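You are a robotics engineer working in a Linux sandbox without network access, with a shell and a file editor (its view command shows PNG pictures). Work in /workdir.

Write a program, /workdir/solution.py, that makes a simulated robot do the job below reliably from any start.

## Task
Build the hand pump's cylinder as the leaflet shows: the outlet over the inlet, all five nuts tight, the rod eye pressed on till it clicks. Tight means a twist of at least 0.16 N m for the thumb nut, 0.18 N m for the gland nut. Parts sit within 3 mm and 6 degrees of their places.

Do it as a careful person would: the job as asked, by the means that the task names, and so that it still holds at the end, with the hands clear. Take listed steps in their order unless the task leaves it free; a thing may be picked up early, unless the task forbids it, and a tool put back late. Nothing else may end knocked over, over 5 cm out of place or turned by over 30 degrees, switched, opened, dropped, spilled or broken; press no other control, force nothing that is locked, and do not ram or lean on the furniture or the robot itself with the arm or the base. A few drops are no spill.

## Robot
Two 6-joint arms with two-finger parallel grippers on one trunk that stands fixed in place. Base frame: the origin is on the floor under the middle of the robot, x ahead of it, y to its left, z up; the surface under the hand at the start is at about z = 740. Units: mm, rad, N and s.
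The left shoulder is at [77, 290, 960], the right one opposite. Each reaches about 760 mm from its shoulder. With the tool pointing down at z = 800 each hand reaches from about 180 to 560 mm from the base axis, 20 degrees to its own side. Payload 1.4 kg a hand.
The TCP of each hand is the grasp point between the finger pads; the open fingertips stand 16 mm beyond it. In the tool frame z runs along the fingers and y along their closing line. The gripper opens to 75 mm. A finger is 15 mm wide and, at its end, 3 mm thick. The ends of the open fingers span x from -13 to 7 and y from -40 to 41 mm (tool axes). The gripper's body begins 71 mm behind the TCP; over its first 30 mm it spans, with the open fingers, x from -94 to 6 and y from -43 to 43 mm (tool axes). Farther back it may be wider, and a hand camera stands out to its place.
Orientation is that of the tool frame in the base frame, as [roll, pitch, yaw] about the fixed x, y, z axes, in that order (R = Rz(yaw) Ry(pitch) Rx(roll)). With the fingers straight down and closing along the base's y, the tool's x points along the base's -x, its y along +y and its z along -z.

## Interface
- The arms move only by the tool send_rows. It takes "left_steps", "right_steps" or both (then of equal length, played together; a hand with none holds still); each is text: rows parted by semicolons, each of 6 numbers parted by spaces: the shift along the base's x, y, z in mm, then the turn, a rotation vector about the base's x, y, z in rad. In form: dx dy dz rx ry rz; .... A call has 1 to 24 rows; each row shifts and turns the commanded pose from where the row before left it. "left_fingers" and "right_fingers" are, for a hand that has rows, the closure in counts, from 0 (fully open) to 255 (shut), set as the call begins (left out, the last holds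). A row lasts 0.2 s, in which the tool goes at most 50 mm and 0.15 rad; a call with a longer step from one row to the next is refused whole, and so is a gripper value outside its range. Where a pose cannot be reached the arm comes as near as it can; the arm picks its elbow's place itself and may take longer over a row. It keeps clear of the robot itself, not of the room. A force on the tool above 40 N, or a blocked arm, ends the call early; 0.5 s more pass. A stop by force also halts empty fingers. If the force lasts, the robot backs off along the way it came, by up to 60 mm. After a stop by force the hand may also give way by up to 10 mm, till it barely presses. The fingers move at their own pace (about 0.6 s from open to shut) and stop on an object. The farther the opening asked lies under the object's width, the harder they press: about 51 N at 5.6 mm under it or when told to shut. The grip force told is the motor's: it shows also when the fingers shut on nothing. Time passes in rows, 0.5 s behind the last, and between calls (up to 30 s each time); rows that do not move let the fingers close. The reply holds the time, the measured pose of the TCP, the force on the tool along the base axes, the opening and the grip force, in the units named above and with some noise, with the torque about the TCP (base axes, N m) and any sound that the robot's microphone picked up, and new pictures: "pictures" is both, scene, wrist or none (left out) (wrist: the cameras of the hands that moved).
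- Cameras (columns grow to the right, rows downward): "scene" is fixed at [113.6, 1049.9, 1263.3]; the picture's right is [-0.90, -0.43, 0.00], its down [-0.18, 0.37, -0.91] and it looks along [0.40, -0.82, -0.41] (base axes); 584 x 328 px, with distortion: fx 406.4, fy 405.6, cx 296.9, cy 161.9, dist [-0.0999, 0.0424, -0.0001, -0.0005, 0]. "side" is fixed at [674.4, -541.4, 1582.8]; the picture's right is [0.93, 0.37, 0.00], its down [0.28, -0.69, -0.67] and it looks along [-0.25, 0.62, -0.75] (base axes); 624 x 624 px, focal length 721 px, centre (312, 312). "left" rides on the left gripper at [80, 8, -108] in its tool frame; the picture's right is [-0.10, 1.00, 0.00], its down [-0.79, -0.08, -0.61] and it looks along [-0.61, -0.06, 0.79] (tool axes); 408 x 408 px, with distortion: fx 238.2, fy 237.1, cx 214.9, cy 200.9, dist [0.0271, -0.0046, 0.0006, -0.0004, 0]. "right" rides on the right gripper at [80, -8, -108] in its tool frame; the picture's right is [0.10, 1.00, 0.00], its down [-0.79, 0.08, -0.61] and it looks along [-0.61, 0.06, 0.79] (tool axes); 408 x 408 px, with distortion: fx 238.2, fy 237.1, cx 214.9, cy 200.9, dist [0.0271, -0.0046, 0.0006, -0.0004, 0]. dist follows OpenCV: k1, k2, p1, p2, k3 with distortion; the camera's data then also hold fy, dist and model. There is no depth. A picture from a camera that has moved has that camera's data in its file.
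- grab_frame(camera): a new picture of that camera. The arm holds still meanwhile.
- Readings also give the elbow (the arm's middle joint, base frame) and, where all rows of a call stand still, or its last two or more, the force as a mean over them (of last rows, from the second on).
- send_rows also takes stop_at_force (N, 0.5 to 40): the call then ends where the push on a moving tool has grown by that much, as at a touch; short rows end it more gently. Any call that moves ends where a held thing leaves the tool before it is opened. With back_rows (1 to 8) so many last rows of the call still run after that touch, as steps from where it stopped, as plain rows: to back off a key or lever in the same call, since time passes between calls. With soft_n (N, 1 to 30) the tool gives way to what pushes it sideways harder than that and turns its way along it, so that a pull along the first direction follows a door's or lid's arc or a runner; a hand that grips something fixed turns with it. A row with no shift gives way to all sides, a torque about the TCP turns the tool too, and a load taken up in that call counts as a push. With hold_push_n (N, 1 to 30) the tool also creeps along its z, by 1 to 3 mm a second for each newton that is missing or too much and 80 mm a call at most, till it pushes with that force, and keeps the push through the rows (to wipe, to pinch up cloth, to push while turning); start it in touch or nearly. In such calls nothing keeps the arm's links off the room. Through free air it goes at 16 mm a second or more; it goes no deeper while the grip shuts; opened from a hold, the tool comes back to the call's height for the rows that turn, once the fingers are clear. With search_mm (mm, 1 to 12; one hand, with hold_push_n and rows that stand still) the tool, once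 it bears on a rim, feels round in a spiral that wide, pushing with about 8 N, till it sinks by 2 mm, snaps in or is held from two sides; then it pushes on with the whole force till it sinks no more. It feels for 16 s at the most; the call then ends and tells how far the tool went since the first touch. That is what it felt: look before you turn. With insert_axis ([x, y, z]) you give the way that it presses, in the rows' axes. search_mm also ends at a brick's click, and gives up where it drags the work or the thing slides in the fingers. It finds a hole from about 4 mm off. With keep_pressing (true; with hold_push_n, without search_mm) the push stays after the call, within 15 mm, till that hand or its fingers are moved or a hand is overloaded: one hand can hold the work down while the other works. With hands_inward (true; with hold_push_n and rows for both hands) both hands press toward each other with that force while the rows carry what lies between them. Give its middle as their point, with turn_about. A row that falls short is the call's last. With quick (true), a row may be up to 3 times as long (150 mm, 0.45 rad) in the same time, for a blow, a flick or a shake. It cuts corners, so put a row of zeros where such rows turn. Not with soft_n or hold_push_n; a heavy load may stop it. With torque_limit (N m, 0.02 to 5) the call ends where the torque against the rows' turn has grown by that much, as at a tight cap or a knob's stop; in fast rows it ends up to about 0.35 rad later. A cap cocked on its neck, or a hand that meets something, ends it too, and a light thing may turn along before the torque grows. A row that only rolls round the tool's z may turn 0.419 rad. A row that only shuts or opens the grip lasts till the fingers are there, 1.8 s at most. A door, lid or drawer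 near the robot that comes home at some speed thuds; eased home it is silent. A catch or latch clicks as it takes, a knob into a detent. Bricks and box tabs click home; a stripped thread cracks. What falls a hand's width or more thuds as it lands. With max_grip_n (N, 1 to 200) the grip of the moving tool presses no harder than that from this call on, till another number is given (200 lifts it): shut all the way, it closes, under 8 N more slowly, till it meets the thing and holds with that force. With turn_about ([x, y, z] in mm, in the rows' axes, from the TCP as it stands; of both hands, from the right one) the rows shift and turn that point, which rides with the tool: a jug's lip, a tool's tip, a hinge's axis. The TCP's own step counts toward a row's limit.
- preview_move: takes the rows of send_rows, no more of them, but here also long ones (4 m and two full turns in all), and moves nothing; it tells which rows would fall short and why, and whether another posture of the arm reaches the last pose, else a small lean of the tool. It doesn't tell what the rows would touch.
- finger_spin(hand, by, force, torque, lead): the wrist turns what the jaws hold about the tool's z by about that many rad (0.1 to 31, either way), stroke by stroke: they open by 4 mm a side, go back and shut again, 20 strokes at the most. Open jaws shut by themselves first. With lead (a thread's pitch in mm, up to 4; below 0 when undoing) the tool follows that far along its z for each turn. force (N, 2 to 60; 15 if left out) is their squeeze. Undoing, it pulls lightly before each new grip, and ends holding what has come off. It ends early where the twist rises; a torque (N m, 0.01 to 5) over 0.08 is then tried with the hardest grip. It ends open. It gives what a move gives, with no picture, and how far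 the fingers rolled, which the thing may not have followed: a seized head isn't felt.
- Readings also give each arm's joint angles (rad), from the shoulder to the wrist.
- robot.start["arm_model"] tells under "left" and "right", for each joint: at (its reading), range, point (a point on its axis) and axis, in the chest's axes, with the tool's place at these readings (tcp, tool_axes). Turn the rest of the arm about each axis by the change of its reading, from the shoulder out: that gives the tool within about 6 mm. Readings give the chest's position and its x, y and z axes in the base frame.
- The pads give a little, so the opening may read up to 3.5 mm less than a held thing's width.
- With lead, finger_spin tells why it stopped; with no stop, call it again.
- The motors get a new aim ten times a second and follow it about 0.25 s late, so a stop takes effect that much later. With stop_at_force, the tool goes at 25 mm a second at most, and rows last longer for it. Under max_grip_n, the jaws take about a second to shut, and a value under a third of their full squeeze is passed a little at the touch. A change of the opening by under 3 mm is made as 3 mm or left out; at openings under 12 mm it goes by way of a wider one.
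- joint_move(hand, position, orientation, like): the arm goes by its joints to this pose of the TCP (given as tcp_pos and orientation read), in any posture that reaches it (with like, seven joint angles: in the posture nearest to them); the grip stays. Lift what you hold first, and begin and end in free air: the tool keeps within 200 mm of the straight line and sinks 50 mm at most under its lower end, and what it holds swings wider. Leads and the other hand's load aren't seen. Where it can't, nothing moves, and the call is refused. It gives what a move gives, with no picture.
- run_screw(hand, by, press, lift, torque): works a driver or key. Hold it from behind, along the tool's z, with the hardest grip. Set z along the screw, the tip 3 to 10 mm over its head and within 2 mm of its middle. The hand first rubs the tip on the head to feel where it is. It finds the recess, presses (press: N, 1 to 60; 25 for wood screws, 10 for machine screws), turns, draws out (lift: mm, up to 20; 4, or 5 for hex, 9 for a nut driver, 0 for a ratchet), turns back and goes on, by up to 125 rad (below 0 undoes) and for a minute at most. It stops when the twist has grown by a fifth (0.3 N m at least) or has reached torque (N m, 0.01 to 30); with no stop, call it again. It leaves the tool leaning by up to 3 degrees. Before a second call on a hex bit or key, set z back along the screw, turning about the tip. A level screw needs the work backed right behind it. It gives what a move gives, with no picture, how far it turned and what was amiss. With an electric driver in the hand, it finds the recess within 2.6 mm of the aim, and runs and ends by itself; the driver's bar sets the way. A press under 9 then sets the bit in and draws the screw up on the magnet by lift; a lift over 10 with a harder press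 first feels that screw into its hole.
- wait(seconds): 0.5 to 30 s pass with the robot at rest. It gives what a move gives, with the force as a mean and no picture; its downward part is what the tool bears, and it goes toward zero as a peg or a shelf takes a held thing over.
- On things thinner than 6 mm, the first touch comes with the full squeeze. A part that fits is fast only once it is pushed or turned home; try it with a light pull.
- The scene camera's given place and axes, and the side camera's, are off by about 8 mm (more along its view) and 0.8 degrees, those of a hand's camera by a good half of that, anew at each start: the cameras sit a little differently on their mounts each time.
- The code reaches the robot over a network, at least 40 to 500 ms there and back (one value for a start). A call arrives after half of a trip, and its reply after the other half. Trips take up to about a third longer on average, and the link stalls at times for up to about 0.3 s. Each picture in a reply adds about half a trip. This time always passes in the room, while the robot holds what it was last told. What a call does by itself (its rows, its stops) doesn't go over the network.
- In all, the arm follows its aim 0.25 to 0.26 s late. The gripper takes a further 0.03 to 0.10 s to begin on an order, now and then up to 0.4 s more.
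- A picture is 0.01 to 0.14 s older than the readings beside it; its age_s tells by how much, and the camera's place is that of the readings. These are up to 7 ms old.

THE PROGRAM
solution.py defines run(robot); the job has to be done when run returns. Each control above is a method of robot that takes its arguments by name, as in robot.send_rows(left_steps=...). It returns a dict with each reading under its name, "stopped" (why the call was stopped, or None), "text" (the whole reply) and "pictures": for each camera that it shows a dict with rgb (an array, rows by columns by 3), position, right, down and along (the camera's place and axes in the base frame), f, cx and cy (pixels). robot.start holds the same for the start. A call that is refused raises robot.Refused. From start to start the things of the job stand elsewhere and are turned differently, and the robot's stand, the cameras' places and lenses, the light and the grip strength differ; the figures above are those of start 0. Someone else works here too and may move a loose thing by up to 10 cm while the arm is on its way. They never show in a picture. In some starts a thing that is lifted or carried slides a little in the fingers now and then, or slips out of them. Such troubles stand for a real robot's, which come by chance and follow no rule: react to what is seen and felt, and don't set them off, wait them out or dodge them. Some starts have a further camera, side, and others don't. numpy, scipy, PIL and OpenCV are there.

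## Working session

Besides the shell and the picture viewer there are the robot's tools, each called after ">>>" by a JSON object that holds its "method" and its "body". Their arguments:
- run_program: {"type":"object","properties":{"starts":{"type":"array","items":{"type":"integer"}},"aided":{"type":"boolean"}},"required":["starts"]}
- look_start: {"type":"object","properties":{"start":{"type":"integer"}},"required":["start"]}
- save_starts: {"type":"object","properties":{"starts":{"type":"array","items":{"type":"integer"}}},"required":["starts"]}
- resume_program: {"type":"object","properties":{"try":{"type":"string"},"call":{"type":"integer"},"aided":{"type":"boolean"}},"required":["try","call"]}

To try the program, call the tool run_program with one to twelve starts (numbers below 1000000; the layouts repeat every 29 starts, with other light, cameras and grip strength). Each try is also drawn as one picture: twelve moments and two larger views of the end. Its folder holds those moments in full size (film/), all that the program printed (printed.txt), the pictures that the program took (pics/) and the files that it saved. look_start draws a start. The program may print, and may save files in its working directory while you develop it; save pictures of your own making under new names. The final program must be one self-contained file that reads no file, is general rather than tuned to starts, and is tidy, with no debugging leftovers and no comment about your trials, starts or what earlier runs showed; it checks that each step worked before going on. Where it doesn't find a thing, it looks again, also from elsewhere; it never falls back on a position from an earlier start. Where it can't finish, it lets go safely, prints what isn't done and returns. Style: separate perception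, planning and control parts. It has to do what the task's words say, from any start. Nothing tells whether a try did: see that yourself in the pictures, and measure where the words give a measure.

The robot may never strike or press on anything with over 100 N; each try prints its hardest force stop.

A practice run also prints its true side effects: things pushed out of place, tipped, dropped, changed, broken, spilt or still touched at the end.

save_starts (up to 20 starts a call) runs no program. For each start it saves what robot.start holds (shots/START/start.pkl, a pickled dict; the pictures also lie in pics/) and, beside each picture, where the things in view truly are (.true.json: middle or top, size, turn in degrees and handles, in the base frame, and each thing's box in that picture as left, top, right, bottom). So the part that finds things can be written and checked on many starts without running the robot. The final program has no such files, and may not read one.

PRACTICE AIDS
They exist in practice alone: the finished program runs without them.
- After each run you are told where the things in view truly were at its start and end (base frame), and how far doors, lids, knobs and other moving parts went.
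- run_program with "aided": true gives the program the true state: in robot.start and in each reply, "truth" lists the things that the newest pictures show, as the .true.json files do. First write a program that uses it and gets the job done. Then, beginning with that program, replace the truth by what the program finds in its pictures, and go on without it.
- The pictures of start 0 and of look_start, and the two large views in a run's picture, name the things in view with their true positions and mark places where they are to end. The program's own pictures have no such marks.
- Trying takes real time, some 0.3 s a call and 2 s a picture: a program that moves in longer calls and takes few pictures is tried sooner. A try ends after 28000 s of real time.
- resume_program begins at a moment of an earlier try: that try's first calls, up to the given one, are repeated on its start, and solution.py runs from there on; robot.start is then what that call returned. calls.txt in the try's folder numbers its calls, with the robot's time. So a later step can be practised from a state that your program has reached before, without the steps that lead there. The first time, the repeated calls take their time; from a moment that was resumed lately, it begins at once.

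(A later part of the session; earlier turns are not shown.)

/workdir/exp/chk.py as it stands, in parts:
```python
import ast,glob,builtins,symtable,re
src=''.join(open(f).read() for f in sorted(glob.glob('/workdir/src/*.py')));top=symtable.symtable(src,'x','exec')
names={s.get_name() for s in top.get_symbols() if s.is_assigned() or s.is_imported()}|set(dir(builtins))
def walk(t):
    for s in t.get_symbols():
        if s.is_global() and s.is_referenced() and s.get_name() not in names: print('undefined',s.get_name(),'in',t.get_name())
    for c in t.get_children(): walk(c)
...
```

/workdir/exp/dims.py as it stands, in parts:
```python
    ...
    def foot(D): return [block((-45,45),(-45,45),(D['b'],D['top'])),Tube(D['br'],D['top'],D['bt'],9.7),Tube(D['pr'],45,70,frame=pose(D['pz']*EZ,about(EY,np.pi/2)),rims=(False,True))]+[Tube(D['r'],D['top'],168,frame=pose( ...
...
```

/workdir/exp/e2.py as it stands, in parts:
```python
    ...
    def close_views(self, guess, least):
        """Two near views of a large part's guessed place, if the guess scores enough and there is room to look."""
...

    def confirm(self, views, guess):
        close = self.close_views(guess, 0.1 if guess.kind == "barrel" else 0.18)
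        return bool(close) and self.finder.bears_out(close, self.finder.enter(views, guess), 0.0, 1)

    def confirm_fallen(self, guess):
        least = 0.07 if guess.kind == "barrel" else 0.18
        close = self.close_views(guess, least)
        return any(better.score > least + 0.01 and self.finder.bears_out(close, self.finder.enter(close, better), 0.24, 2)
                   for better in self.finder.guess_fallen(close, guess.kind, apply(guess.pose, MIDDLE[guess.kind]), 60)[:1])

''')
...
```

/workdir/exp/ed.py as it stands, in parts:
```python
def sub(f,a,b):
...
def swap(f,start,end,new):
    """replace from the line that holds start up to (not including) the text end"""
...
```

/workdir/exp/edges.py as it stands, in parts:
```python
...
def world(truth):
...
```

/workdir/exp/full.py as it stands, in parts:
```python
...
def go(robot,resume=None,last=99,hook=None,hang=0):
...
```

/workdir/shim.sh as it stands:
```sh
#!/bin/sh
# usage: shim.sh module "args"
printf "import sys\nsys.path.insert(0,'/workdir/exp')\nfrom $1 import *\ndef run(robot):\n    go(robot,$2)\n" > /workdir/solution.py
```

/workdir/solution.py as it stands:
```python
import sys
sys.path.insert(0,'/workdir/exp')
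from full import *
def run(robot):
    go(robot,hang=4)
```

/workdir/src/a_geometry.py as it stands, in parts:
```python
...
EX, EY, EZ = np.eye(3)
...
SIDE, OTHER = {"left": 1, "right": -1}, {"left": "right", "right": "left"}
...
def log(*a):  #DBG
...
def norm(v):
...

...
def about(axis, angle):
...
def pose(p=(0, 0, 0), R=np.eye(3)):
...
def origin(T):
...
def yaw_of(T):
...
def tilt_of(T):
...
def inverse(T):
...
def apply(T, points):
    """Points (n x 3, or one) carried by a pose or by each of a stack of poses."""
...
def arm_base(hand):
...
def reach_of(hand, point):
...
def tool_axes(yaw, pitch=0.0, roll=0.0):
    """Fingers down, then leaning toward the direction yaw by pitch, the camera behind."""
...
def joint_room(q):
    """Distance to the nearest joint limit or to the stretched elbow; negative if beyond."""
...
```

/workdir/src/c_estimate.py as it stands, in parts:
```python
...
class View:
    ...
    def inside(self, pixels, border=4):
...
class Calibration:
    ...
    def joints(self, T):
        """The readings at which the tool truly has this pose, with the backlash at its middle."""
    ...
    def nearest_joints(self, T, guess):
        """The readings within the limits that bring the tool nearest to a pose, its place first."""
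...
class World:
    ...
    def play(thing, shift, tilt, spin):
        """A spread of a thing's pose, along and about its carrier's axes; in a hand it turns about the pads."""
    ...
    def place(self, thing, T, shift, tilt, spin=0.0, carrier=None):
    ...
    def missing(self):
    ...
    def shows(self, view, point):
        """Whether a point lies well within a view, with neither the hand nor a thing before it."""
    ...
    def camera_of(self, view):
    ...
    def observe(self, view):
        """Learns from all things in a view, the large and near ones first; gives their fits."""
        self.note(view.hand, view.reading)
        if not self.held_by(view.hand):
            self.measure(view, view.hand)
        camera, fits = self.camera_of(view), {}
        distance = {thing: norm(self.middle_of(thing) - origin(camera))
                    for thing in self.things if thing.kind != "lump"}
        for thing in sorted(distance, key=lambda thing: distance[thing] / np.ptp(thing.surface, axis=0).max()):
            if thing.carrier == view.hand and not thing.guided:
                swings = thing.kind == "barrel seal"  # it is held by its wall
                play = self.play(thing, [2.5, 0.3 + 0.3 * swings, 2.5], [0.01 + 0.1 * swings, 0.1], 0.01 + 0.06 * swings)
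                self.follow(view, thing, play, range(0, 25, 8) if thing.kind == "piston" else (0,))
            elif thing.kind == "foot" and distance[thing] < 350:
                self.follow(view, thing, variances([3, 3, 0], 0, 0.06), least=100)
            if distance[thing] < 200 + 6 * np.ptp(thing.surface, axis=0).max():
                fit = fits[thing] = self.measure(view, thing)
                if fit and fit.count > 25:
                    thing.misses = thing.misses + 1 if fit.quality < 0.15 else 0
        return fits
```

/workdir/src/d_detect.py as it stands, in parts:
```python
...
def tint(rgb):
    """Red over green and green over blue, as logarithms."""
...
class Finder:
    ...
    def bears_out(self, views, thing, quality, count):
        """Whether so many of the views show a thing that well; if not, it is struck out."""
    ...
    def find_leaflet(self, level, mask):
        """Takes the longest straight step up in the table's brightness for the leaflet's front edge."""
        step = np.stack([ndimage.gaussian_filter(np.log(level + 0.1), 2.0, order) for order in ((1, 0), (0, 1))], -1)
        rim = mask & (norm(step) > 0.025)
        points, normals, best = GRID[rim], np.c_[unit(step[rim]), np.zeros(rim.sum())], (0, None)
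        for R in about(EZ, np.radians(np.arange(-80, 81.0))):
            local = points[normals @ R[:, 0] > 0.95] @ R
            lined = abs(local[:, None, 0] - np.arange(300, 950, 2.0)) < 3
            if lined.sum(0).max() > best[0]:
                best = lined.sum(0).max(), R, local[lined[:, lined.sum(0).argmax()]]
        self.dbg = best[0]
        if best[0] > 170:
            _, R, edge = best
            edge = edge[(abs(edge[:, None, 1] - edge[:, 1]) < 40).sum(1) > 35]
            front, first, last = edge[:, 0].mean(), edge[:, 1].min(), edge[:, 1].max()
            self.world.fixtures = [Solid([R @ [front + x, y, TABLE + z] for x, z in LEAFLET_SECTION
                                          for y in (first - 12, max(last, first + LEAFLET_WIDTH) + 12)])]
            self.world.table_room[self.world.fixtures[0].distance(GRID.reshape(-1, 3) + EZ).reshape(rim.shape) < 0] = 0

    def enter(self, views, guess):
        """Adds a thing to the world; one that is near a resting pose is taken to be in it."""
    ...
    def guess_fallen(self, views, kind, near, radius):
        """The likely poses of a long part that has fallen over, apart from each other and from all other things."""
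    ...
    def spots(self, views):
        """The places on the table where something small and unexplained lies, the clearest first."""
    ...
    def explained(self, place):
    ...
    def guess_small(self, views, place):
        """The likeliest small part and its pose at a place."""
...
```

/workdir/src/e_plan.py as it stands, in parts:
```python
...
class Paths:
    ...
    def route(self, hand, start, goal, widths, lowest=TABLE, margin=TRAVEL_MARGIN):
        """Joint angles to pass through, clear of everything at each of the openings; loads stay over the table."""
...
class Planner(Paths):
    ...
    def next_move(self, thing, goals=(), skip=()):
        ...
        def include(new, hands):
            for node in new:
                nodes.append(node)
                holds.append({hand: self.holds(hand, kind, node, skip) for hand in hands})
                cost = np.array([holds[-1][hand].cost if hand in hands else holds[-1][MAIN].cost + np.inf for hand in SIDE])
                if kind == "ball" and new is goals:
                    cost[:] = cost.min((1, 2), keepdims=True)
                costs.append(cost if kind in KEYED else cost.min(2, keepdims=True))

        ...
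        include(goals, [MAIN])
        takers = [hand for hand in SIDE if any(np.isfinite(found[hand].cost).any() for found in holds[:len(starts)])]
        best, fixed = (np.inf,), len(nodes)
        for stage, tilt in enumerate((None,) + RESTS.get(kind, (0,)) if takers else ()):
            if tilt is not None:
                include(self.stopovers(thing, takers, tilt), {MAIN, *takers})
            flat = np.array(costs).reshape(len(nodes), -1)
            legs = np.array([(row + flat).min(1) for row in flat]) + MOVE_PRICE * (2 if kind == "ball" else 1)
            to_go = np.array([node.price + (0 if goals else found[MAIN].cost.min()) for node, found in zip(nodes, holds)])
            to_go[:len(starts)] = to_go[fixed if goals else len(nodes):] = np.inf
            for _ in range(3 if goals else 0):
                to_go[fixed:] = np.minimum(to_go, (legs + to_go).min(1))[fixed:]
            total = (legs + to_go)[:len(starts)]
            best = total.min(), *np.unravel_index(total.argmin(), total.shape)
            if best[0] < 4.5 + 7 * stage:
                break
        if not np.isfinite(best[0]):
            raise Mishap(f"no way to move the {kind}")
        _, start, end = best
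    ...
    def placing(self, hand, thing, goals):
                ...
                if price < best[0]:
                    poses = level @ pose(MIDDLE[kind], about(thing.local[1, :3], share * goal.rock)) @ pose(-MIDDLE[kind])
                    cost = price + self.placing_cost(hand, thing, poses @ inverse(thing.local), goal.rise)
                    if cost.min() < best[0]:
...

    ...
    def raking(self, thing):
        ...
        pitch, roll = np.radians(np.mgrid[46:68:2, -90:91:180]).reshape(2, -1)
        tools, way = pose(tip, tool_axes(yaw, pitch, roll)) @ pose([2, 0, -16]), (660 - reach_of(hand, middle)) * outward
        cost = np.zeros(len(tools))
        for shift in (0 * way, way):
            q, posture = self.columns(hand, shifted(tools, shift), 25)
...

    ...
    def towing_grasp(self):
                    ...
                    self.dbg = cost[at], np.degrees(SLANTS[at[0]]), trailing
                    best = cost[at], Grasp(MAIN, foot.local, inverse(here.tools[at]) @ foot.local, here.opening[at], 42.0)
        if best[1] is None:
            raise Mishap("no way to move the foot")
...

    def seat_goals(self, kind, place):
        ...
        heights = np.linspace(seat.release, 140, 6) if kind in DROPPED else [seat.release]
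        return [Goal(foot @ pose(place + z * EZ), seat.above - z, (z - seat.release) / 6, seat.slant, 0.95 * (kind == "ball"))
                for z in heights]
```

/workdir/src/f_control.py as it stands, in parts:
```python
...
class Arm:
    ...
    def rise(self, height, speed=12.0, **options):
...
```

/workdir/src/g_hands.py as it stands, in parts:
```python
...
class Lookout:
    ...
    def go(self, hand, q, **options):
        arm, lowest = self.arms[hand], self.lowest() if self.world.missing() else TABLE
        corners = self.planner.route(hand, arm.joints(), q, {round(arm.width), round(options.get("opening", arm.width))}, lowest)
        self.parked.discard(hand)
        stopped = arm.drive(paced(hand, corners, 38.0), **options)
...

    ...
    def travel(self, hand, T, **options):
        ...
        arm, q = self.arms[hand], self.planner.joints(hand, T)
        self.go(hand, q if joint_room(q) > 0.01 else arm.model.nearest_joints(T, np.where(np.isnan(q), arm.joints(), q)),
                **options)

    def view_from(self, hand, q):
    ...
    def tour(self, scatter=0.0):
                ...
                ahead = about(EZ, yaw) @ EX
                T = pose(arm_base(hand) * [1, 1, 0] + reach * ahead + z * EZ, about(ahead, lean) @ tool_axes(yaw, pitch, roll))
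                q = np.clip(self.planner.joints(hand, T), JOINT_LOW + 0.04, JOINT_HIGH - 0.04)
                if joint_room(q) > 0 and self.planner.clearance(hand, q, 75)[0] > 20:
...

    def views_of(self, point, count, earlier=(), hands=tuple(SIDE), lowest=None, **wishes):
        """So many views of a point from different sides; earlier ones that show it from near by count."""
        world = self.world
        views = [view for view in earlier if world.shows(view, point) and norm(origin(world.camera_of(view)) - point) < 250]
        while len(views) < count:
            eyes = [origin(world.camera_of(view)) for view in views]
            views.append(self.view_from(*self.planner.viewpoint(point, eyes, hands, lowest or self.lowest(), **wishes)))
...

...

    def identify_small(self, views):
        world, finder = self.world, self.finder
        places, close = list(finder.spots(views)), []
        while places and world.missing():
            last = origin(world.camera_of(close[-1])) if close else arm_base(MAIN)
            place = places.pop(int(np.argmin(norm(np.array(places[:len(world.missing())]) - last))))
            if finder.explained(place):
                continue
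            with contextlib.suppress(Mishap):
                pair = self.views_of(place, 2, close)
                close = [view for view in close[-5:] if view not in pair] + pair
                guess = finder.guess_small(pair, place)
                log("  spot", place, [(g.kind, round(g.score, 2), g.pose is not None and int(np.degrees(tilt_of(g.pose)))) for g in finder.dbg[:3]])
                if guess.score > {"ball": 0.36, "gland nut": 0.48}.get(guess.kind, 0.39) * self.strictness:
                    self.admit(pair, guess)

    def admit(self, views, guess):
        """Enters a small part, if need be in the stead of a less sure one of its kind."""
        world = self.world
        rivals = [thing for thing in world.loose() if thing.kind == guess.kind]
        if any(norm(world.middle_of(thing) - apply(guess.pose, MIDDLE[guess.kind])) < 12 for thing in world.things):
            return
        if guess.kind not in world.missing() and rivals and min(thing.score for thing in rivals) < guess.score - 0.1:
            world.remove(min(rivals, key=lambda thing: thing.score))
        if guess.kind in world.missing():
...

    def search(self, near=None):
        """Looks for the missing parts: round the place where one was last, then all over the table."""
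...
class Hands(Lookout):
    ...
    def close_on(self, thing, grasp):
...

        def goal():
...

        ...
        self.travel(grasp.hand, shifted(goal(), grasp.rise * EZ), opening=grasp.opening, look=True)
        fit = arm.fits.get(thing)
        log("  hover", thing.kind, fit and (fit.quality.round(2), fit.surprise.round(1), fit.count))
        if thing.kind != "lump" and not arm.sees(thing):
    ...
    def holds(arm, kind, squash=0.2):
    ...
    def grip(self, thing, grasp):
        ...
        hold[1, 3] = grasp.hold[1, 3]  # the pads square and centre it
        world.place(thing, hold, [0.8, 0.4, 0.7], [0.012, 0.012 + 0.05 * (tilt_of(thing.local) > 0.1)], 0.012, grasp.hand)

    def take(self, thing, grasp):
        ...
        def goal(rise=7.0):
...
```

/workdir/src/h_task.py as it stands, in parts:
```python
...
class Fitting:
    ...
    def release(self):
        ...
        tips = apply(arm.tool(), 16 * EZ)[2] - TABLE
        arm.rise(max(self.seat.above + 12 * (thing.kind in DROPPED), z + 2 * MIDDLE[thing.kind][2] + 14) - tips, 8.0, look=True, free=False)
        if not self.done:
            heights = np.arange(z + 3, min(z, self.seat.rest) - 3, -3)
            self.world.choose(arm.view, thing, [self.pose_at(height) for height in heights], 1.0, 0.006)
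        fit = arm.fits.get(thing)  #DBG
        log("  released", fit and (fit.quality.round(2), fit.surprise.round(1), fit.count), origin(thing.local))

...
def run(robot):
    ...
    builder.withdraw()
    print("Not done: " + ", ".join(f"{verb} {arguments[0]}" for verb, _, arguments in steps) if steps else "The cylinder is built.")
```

```bash
cd /workdir/exp; export OMP_NUM_THREADS=1; cat ed.py; sed -n 88,98p ../src/a_geometry.py; PYTHONPATH=. python - <<'E'
from ed import *
sub('c','''                play = self.play(thing, [2.5, 0.3 + 0.3 * swings, 2.5], [0.01 + 0.1 * swings, 0.1], 0.01 + 0.06 * swings)
''','''                play = self.play(thing, [2.5, 0.3 + 0.3 * swings, 2.5], [0.01 + 0.1 * swings, 0.1],
                                 0.01 + 0.06 * swings)
''')
sub('e','''                cost = np.array([holds[-1][hand].cost if hand in hands else holds[-1][MAIN].cost + np.inf for hand in SIDE])
''','''                never = holds[-1][MAIN].cost + np.inf
                cost = np.array([holds[-1][hand].cost if hand in hands else never for hand in SIDE])
''')
sub('e','''            to_go = np.array([node.price + (0 if goals else found[MAIN].cost.min()) for node, found in zip(nodes, holds)])
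''','''            to_go = np.array([node.price + (0 if goals else found[MAIN].cost.min())
                              for node, found in zip(nodes, holds)])
''')
sub('e','''                    poses = level @ pose(MIDDLE[kind], about(thing.local[1, :3], share * goal.rock)) @ pose(-MIDDLE[kind])
''','''                    tipped = about(thing.local[1, :3], share * goal.rock)
                    poses = level @ pose(MIDDLE[kind], tipped) @ pose(-MIDDLE[kind])
''')
sub('e','''        tools, way = pose(tip, tool_axes(yaw, pitch, roll)) @ pose([2, 0, -16]), (660 - reach_of(hand, middle)) * outward
        cost = np.zeros(len(tools))
''','''        tools = pose(tip, tool_axes(yaw, pitch, roll)) @ pose([2, 0, -16])
        way, cost = (660 - reach_of(hand, middle)) * outward, np.zeros(len(tools))
''')
sub('e','''                    best = cost[at], Grasp(MAIN, foot.local, inverse(here.tools[at]) @ foot.local, here.opening[at], 42.0)
''','''                    hold = inverse(here.tools[at]) @ foot.local
                    best = cost[at], Grasp(MAIN, foot.local, hold, here.opening[at], 42.0)
''')
sub('e','''        return [Goal(foot @ pose(place + z * EZ), seat.above - z, (z - seat.release) / 6, seat.slant, 0.95 * (kind == "ball"))
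''','''        rock = 0.95 * (kind == "ball")
        return [Goal(foot @ pose(place + z * EZ), seat.above - z, (z - seat.release) / 6, seat.slant, rock)
''')
sub('g','''        corners = self.planner.route(hand, arm.joints(), q, {round(arm.width), round(options.get("opening", arm.width))}, lowest)
''','''        widths = {round(arm.width), round(options.get("opening", arm.width))}
        corners = self.planner.route(hand, arm.joints(), q, widths, lowest)
''')
sub('g','''        self.go(hand, q if joint_room(q) > 0.01 else arm.model.nearest_joints(T, np.where(np.isnan(q), arm.joints(), q)),
                **options)
''','''        if not joint_room(q) > 0.01:
            q = arm.model.nearest_joints(T, np.where(np.isnan(q), arm.joints(), q))
        self.go(hand, q, **options)
''')
sub('g','''                T = pose(arm_base(hand) * [1, 1, 0] + reach * ahead + z * EZ, about(ahead, lean) @ tool_axes(yaw, pitch, roll))
''','''                point = arm_base(hand) * [1, 1, 0] + reach * ahead + z * EZ
                T = pose(point, about(ahead, lean) @ tool_axes(yaw, pitch, roll))
''')
sub('g','''        views = [view for view in earlier if world.shows(view, point) and norm(origin(world.camera_of(view)) - point) < 250]
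''','''        views = [view for view in earlier
                 if world.shows(view, point) and norm(origin(world.camera_of(view)) - point) < 250]
''')
sub('g','''        return any(better.score > least + 0.01 and self.finder.bears_out(close, self.finder.enter(close, better), 0.24, 2)
                   for better in self.finder.guess_fallen(close, guess.kind, apply(guess.pose, MIDDLE[guess.kind]), 60)[:1])
''','''        better = finder.guess_fallen(close, guess.kind, apply(guess.pose, MIDDLE[guess.kind]), 60)
        log("  fallen", guess.kind, guess.score, origin(guess.pose), [g.score for g in better[:1]])
        if not better or better[0].score <= least + 0.01:
            return False
        return finder.bears_out(close, finder.enter(close, better[0]), 0.24, 2)
''')
sub('g','''        least = 0.07 if guess.kind == "barrel" else 0.18
        close''','''        finder, least = self.finder, 0.07 if guess.kind == "barrel" else 0.18
        close''')
sub('g','''        close = self.close_views(guess, 0.1 if guess.kind == "barrel" else 0.18)
''','''        log("  large", guess.kind, guess.score, origin(guess.pose))
        close = self.close_views(guess, 0.1 if guess.kind == "barrel" else 0.18)
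''')
sub('g','''        world.place(thing, hold, [0.8, 0.4, 0.7], [0.012, 0.012 + 0.05 * (tilt_of(thing.local) > 0.1)], 0.012, grasp.hand)
''','''        tilt = [0.012, 0.012 + 0.05 * (tilt_of(thing.local) > 0.1)]
        world.place(thing, hold, [0.8, 0.4, 0.7], tilt, 0.012, grasp.hand)
''')
sub('g','''        fit = arm.fits.get(thing)
        log("  hover"''','''        fit = arm.fits.get(thing)  #DBG
        log("  hover"''')
sub('g','''        fit = arm.fits.get(thing)
        log("  held"''','''        fit = arm.fits.get(thing)  #DBG
        log("  held"''')
sub('h','''        arm.rise(max(self.seat.above + 12 * (thing.kind in DROPPED), z + 2 * MIDDLE[thing.kind][2] + 14) - tips, 8.0, look=True, free=False)
''','''        clear = max(self.seat.above + 12 * (thing.kind in DROPPED), z + 2 * MIDDLE[thing.kind][2] + 14)
        arm.rise(clear - tips, 8.0, look=True, free=False)
''')
sub('h','''    print("Not done: " + ", ".join(f"{verb} {arguments[0]}" for verb, _, arguments in steps) if steps else "The cylinder is built.")''',
'''    undone = ", ".join(f"{verb} {arguments[0]}" for verb, _, arguments in steps)
    print(f"Not done: {undone}." if undone else "The cylinder is built.")''')
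E
cat > /workdir/build.py <<'E'
"""src/*.py -> one file without the logging"""
import glob,re,ast,sys,builtins
lines=[l for f in sorted(glob.glob('/workdir/src/*.py')) for l in ('\n\n'+open(f).read().strip('\n')+'\n').split('\n')]
keep=[l for l in lines if not (l.strip().startswith(('log(','self.dbg')) or '#DBG' in l)]
text=re.sub(r'\n{4,}','\n\n\n','\n'.join(keep)).strip('\n')+'\n'
tree=ast.parse(text)
assert 'dbg' not in text and not re.search(r'(?<![.\w])log\(',text)
words=re.findall(r'\w+',text)
from collections import Counter
C=Counter(words)
for n in ast.walk(tree):
    names=[]
    if isinstance(n,(ast.FunctionDef,ast.ClassDef)): names=[n.name]
    elif isinstance(n,ast.Name) and isinstance(n.ctx,ast.Store): names=[n.id]
    elif isinstance(n,ast.Attribute) and isinstance(n.ctx,ast.Store): names=[n.attr]
    elif isinstance(n,ast.alias): names=[(n.asname or n.name)]
    for name in names:
        if C[name]==1 and not name.startswith('_'): print('unused',name)
for f in ast.walk(tree):
    if isinstance(f,ast.FunctionDef):
        st={n.id for n in ast.walk(f) if isinstance(n,ast.Name) and isinstance(n.ctx,ast.Store)}|{a.arg for a in f.args.args}
        ld={n.id for n in ast.walk(f) if isinstance(n,ast.Name) and isinstance(n.ctx,ast.Load)}
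        for name in st-ld-{'_','self'}: print('unused local',f.name,name)
stored={n.id for n in ast.walk(tree) if isinstance(n,ast.Name) and isinstance(n.ctx,ast.Store)}|{n.name for n in ast.walk(tree) if isinstance(n,(ast.FunctionDef,ast.ClassDef,ast.ExceptHandler))}|{n.arg for n in ast.walk(tree) if isinstance(n,ast.arg)}|{n.asname or n.name for n in ast.walk(tree) if isinstance(n,ast.alias)}|set(dir(builtins))
print('undefined',{n.id for n in ast.walk(tree) if isinstance(n,ast.Name)}-stored,'long',[i+1 for i,l in enumerate(text.split('\n')) if len(l)>120],'lines',text.count('\n'))
open(sys.argv[1] if sys.argv[1:] else '/workdir/solution.py','w').write(text)
E
python /workdir/build.py /tmp/sol.py
```

```text
def sub(f,a,b):
    import glob
    f=f if '/' in f else glob.glob(f'/workdir/src/{f}_*.py')[0]
    s=open(f).read();assert s.count(a)==1,(f,a,s.count(a));open(f,'w').write(s.replace(a,b))
def swap(f,start,end,new):
    """replace from the line that holds start up to (not including) the text end"""
    import glob
    f=f if '/' in f else glob.glob(f'/workdir/src/{f}_*.py')[0]
    s=open(f).read();assert s.count(start)==1,(f,start,s.count(start));i=s.index(start);j=s.index(end,i+1) if end else len(s);open(f,'w').write(s[:i]+new+s[j:])
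def axes(T):
    return T[..., :3, :3]


def yaw_of(T):
    return np.arctan2(T[..., 1, 0], T[..., 0, 0])


def tilt_of(T):
    return np.arccos(np.clip(T[..., 2, 2], -1, 1))

unused yaw_of
unused local surface step
unused local edges eye
undefined set() long [1113] lines 2884
```

```bash
cd /workdir/exp; export OMP_NUM_THREADS=1; sed -n 1113p /tmp/sol.py; echo 'def yaw_of(T): return np.arctan2(T[...,1,0],T[...,0,0])' >> lib.py; PYTHONPATH=. python - <<'E'
from ed import *
sub('a','''def yaw_of(T):
    return np.arctan2(T[..., 1, 0], T[..., 0, 0])


''','')
E
for s in 24 26 17 27 13 16; do echo == $s; grep " spot " ../runs/041_start$s/log.txt | head -22 | cut -c1-125 | sed 's/  */ /g' | awk '{printf "%s\n",$0}' | cut -c1-70 | paste - - ; done
```

```text
        return np.r_[np.median(tint(inside), 0), np.log((np.median(inside.max(1)) + 6) / (np.median(outside.max(1)) + 6))]
== 24
 39 spot [492. -92. 752.] [('thumb nut', (0.72), 0), ('thumb nut', (0.	 41 spot [ 522. -260. 752.] [('disc', (0.62), 0), (None, 0.0, False)]
 41 spot [ 500. -142. 752.] [('gland seal', (0.78), 0), ('gland nut', 	 43 spot [ 532. -170. 752.] [('barrel seal', (0.86), 0), ('gland nut',
 45 spot [ 500. -394. 752.] [('thumb nut', (0.71), 0), ('thumb nut', (	 46 spot [ 426. -362. 752.] [('eye', (0.6), 90), ('eye', (0.57), 90), 
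 48 spot [ 296. -294. 752.] [('thumb nut', (0.71), 1), ('thumb nut', (	 49 spot [ 462. -266. 752.] [('thumb nut', (0.32), 176), ('ball', (0.2
 50 spot [ 510. -322. 752.] [('gland nut', (0.47), 1), ('thumb nut', (	 53 spot [528. -40. 752.] [('gland nut', (0.33), 169), ('gland nut', (
 55 spot [ 646. -146. 752.] [('thumb nut', (0.75), 0), ('thumb nut', (	 56 spot [618. -80. 752.] [('buffer', (0.79), 1), ('buffer', (0.36), 8
 60 spot [596. 246. 752.] [('gland nut', (0.33), 78), ('gland nut', (0	 63 spot [ 406. -600. 752.] [('gland nut', (0.33), 98), ('gland nut', 
 65 spot [ 334. -600. 752.] [('ball', (0.01), 0), (None, 0.0, False), 	 67 spot [ 456. -192. 752.] [(None, 0.0, False), ('thumb nut', (-0.01)
 70 spot [694. 158. 752.] [('gland nut', (0.26), 9), ('gland nut', (0.	 74 spot [772. 262. 752.] [('gland nut', (0.21), 6), ('ball', (0.15), 
 78 spot [564. -52. 752.] [('gland nut', (0.37), 154), ('gland nut', (	 80 spot [ 374. -196. 752.] [('ball', (0.1), 0), ('thumb nut', (0.04),
 83 spot [644. 16. 752.] [('gland nut', (0.25), 89), ('gland nut', (0.	 83 spot [ 380. -170. 752.] [(None, 0.0, False), ('thumb nut', (-0.01)
== 26
 35 spot [238. 240. 752.] [('thumb nut', (0.7), 1), ('thumb nut', (0.4	 36 spot [346. 122. 752.] [('thumb nut', (0.69), 0), ('thumb nut', (0.
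 38 spot [542. 132. 752.] [('gland nut', (0.66), 1), ('gland nut', (0.	 38 spot [426. 64. 752.] [('barrel seal', (0.83), 0), ('thumb nut', (0
 39 spot [356. 54. 752.] [('gland seal', (0.61), 1), ('gland nut', (0.	 42 spot [222. -34. 752.] [('thumb nut', (0.74), 1), ('thumb nut', (0.
 44 spot [202. 56. 752.] [('buffer', (0.79), 0), ('buffer', (0.33), 90	 46 spot [152. 212. 752.] [('gland nut', (0.34), 79), ('gland nut', (0
 46 spot [152. 162. 752.] [('gland nut', (0.31), 79), ('gland nut', (0	 46 spot [152. 184. 752.] [('gland nut', (0.28), 100), ('gland nut', (
 48 spot [372. -78. 752.] [('thumb nut', (0.38), 170), ('thumb nut', (	 49 spot [414. -44. 752.] [('buffer', (0.26), 89), ('buffer', (0.11), 
 52 spot [504. -72. 752.] [('thumb nut', (0.7), 0), ('thumb nut', (0.4	 54 spot [ 378. -162. 752.] [('thumb nut', (0.38), 9), ('thumb nut', (
 60 spot [ 158. -302. 752.] [('gland nut', (0.16), 85), ('gland nut', 	 60 spot [ 154. -350. 752.] [('gland nut', (0.16), 85), ('gland nut', 
 62 spot [ 154. -168. 752.] [('gland nut', (0.39), 81), ('gland nut', 	 65 spot [ 426. -112. 752.] [(None, 0.0, False), ('gland nut', (-0.01)
 68 spot [152. 342. 752.] [('gland nut', (0.15), 92), ('gland nut', (0	 70 spot [152. 428. 752.] [('gland nut', (0.37), 84), ('gland nut', (0
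 72 spot [532. 358. 752.] [('gland nut', (0.29), 89), ('gland nut', (0	 74 spot [580. 354. 752.] [('gland nut', (0.34), 77), ('gland nut', (0
== 17
 37 spot [ 324. -120. 752.] [('thumb nut', (0.73), 0), ('thumb nut', (	 39 spot [ 364. -222. 752.] [('gland seal', (0.75), 1), ('gland nut', 
 41 spot [ 390. -344. 752.] [('disc', (0.79), 0), (None, 0.0, False)]	 41 spot [ 416. -268. 752.] [('barrel seal', (0.8), 0), ('gland nut', 
 42 spot [ 310. -428. 752.] [('buffer', (0.58), 43), ('buffer', (0.39)	 43 spot [ 282. -470. 752.] [('thumb nut', (0.69), 1), ('thumb nut', (
 43 spot [ 334. -372. 752.] [('thumb nut', (0.53), 1), ('thumb nut', (	 45 spot [ 432. -472. 752.] [('gland nut', (0.71), 179), ('gland nut',
 48 spot [ 572. -300. 752.] [('thumb nut', (0.39), 89), ('thumb nut', 	 50 spot [ 630. -138. 752.] [('ball', (0.51), 0), ('gland nut', (0.21)
 53 spot [530. -18. 752.] [('thumb nut', (0.74), 0), ('thumb nut', (0.	 54 spot [ 380. -402. 752.] [('gland nut', (0.05), 92), (None, 0.0, Fa
 56 spot [ 462. -164. 752.] [('gland nut', (0.24), 87), ('gland nut', 	 58 spot [392. 212. 752.] [('gland nut', (0.31), 79), ('gland nut', (0
 61 spot [494. 500. 752.] [('gland nut', (0.04), 81), ('gland nut', (0	 61 spot [528. 496. 752.] [('gland nut', (0.06), 89), ('gland nut', (0
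 64 spot [708. 200. 752.] [('gland nut', (0.43), 4), ('gland nut', (0.	 68 spot [ 244. -162. 752.] [('gland nut', (0.16), 89), ('gland nut', 
 71 spot [378. 104. 752.] [('gland nut', (0.3), 11), ('gland nut', (0.	 71 spot [ 288. -182. 752.] [('gland nut', (0.25), 130), ('gland nut',
 75 spot [356. 182. 752.] [('gland nut', (0.31), 8), ('gland nut', (0.	 78 spot [602. 486. 752.] [('gland nut', (0.28), 132), ('gland nut', (
== 27
 37 spot [400. 14. 752.] [('buffer', (0.76), 0), ('buffer', (0.37), 90	 39 spot [320. -94. 752.] [('thumb nut', (0.7), 0), ('thumb nut', (0.3
 41 spot [ 310. -178. 752.] [('thumb nut', (0.7), 0), ('thumb nut', (0	 43 spot [ 450. -376. 752.] [('eye', (0.69), 90), ('eye', (0.68), 89),
 45 spot [ 514. -248. 752.] [('disc', (0.74), 0), (None, 0.0, False)]	 48 spot [ 590. -226. 752.] [('thumb nut', (0.74), 1), ('thumb nut', (
 50 spot [ 472. -136. 752.] [('gland seal', (0.75), 1), ('gland nut', 	 50 spot [ 516. -170. 752.] [('barrel seal', (0.83), 0), ('gland nut',
 51 spot [ 466. -304. 752.] [('gland nut', (0.39), 1), ('thumb nut', (	 52 spot [ 512. -310. 752.] [('thumb nut', (0.12), 82), ('thumb nut', 
 54 spot [406. -70. 752.] [('ball', (0.62), 0), ('gland nut', (0.25), 	 58 spot [578. 56. 752.] [('thumb nut', (0.72), 0), ('thumb nut', (0.5
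 60 spot [274. 188. 752.] [('gland nut', (0.41), 90), ('gland nut', (0	 62 spot [ 258. -160. 752.] [('gland nut', (0.23), 114), ('gland nut',
 66 spot [ 408. -600. 752.] [('gland nut', (0.08), 92), ('gland nut', 	 66 spot [ 358. -600. 752.] [('gland nut', (0.08), 175), ('gland nut',
 68 spot [ 256. -600. 752.] [('gland nut', (0.17), 91), ('gland nut', 	 71 spot [452. 416. 752.] [('gland nut', (0.28), 98), ('gland nut', (0
 75 spot [480. -28. 752.] [('thumb nut', (0.33), 98), ('gland nut', (0	 79 spot [692. 114. 752.] [('gland nut', (0.37), 88), ('gland nut', (0
 83 spot [ 534. -600. 752.] [('gland nut', (0.37), 98), ('gland nut', 	 83 spot [ 482. -600. 752.] [('gland nut', (0.12), 90), ('gland nut', 
== 13
 35 spot [490. 72. 752.] [('gland seal', (0.58), 1), (None, 0.0, False	 38 spot [546. -22. 752.] [('disc', (0.81), 0), (None, 0.0, False)]
 38 spot [530. 60. 752.] [('barrel seal', (0.8), 0), ('thumb nut', (0.	 40 spot [614. 88. 752.] [('eye', (0.66), 89), ('eye', (0.54), 90), ('
 41 spot [640. 140. 752.] [('buffer', (0.78), 0), ('buffer', (0.33), 8	 43 spot [616. 228. 752.] [('thumb nut', (0.72), 0), ('thumb nut', (0.
 43 spot [646. 38. 752.] [('thumb nut', (0.62), 0), ('thumb nut', (0.4	 45 spot [ 376. -132. 752.] [('ball', (0.55), 0), ('gland nut', (0.22)
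 50 spot [ 462. -214. 752.] [('thumb nut', (0.71), 0), ('thumb nut', (	 52 spot [412. 72. 752.] [('gland nut', (0.73), 1), ('gland nut', (0.5
 55 spot [664. -74. 752.] [('thumb nut', (0.72), 0), ('thumb nut', (0.	 855 spot [344. 552. 752.] [('eye', (0.65), 89), ('eye', (0.58), 89), 
== 16
 36 spot [388. 122. 752.] [('thumb nut', (0.57), 0), ('thumb nut', (0.	 38 spot [370. 50. 752.] [('thumb nut', (0.66), 0), ('thumb nut', (0.3
 39 spot [420. 172. 752.] [('thumb nut', (0.67), 0), ('thumb nut', (0.	 43 spot [650. 88. 752.] [('buffer', (0.74), 1), ('buffer', (0.49), 10
 45 spot [690. -30. 752.] [('thumb nut', (0.64), 1), ('thumb nut', (0.	 47 spot [536. -76. 752.] [('barrel seal', (0.76), 0), ('thumb nut', (
 48 spot [402. -96. 752.] [('gland nut', (0.57), 0), ('gland nut', (0.	 48 spot [496. -90. 752.] [('gland seal', (0.74), 0), ('gland nut', (0
 48 spot [ 598. -136. 752.] [('disc', (0.78), 0), (None, 0.0, False)]	 48 spot [686. -70. 752.] [('ball', (0.49), 0), ('gland nut', (0.25), 
 52 spot [ 510. -244. 752.] [('eye', (0.61), 87), ('eye', (0.6), 87), 	 497 spot [666. -42. 752.] [('thumb nut', (0.73), 0), ('thumb nut', (0
```

```bash
cd /workdir/exp; export OMP_NUM_THREADS=1; PYTHONPATH=. python - <<'E'
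from ed import *
sub('d','''        return np.r_[np.median(tint(inside), 0), np.log((np.median(inside.max(1)) + 6) / (np.median(outside.max(1)) + 6))]
''','''        brightness = (np.median(inside.max(1)) + 6) / (np.median(outside.max(1)) + 6)
        return np.r_[np.median(tint(inside), 0), np.log(brightness)]
''')
swap('g','''    def identify_small(self, views):''','''    def admit(self''','''    def identify_small(self, views):
        """Looks at each spot from two sides; one of the clearest that stays in doubt gets two more looks."""
        world, finder = self.world, self.finder
        places, close, patience = list(finder.spots(views)), [], len(PARTS) - len(world.things) + 4
        while places and world.missing():
            last = origin(world.camera_of(close[-1])) if close else arm_base(MAIN)
            place = places.pop(int(np.argmin(norm(np.array(places[:len(world.missing())]) - last))))
            if finder.explained(place):
                continue
            tries, patience = [], patience - 1
            with contextlib.suppress(Mishap):
                pair = self.views_of(place, 2, close)
                tries.append((finder.guess_small(pair, place), pair))
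                if tries[0][0].score < 0.48 and patience >= 0:
                    pair = self.views_of(place, 4, pair, [min(SIDE, key=lambda hand: reach_of(hand, place))])[-2:]
                    tries.append((finder.guess_small(pair, place), pair))
            if tries:
                guess, pair = max(tries, key=lambda one: one[0].score)
                close = [view for view in close[-5:] if view not in pair] + pair
                log("  spot", place, [(g.kind, round(g.score, 2), g.pose is not None and int(np.degrees(tilt_of(g.pose)))) for g, _ in tries])
                if guess.score > {"ball": 0.36, "gland nut": 0.48}.get(guess.kind, 0.39) * self.strictness:
                    self.admit(pair, guess)

''')
E
python /workdir/build.py /tmp/sol.py; cat k4.py; cd ..; ./shim.sh full "last=99"
```

```text
unused local surface step
unused local edges eye
undefined set() long [] lines 2888
"""head: which search frees it"""
from full import *
import full
def search(f,name,R):
    n=23;k=np.arange(float(n));a=R.uniform(0,7)+k;tilt=0;force=1.5
    if name=='shake':
        return f.touching(f.arm.press,[f.tool(f.height()-1.5)]*20,-3*EZ,2.0)
    if name=='old': r=np.r_[np.linspace(.5,2.4,n-1),0]
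    if name in('wide','wobble'): r=5*np.minimum(k/4,(n-1-k)/(n-5));force=3
    if name=='star': r=4*(k<n-1);a=R.uniform(0,7)+(k//2)*2.75;r=r*(k%2);force=3
    if name=='wobble': tilt=.005;r*=.6
    d=about(EZ,a)@EX;m=np.c_[r[:,None]*d,(r*np.sin(.7*k)/150)[:,None]*EZ+(tilt*r)[:,None]*(about(EZ,-.8*a)@EX)]
    T=f.foot.local@f.pose_at(f.height()-1.5)
    f.touching(f.arm.drive,f.arm.reachable(nudged(T,m)@inverse(f.thing.local)),free=False,force=force)
def hook(job):
    W=job.world;R=np.random.default_rng(3);th=job.fetch('head',np.zeros(3));g=job.carry(th,job.planner.seat_goals('head',np.zeros(3)));f=Fitting(job,th,inverse(W.the('foot').local)@g.pose)
    assert f.enter(PISTON_TOP-5);res={}
    f.push(176);P=f.place
    for i in range(9):
      off=np.r_[R.normal(0,.9,2),0];yaw=R.normal(0,.012)
      for name in ('old','wide','star','shake','wobble'):
        f.place=P;f.arm.line(f.tool(174),5.,free=False,look=True)
        if f.height()<168: f.touching(f.arm.press,[f.tool(174)]*6,3*EZ,1.)
        f.place=pose(origin(P)+2*off,about(EZ,yaw)@axes(P));f.touching(f.arm.line,f.tool(160),3.,free=False);f.place=pose(origin(P)+.6*off,about(EZ,.6*yaw)@axes(P));o=[]
        for level,below in ((160.5,149.6),(146.5,143)):
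            c=0
            while f.height()>level and c<6: search(f,name,R);c+=1
            o.append(c+(f.height()>level))
            if f.height()>level: o.append('-');break
            for force in (2,5,8):
                if f.height()>below+.6 and level>150: f.touching(f.arm.press,[f.tool(z) for z in np.linspace(f.height(),145,6)],-force*EZ,1.)
        res.setdefault(name,[]).append(f'{o[0]}{o[1]}');log('RES',name,o)
    for k in res: print(k,*res[k])
def go(robot,ck): full.go(robot,ck,hook=hook)
```

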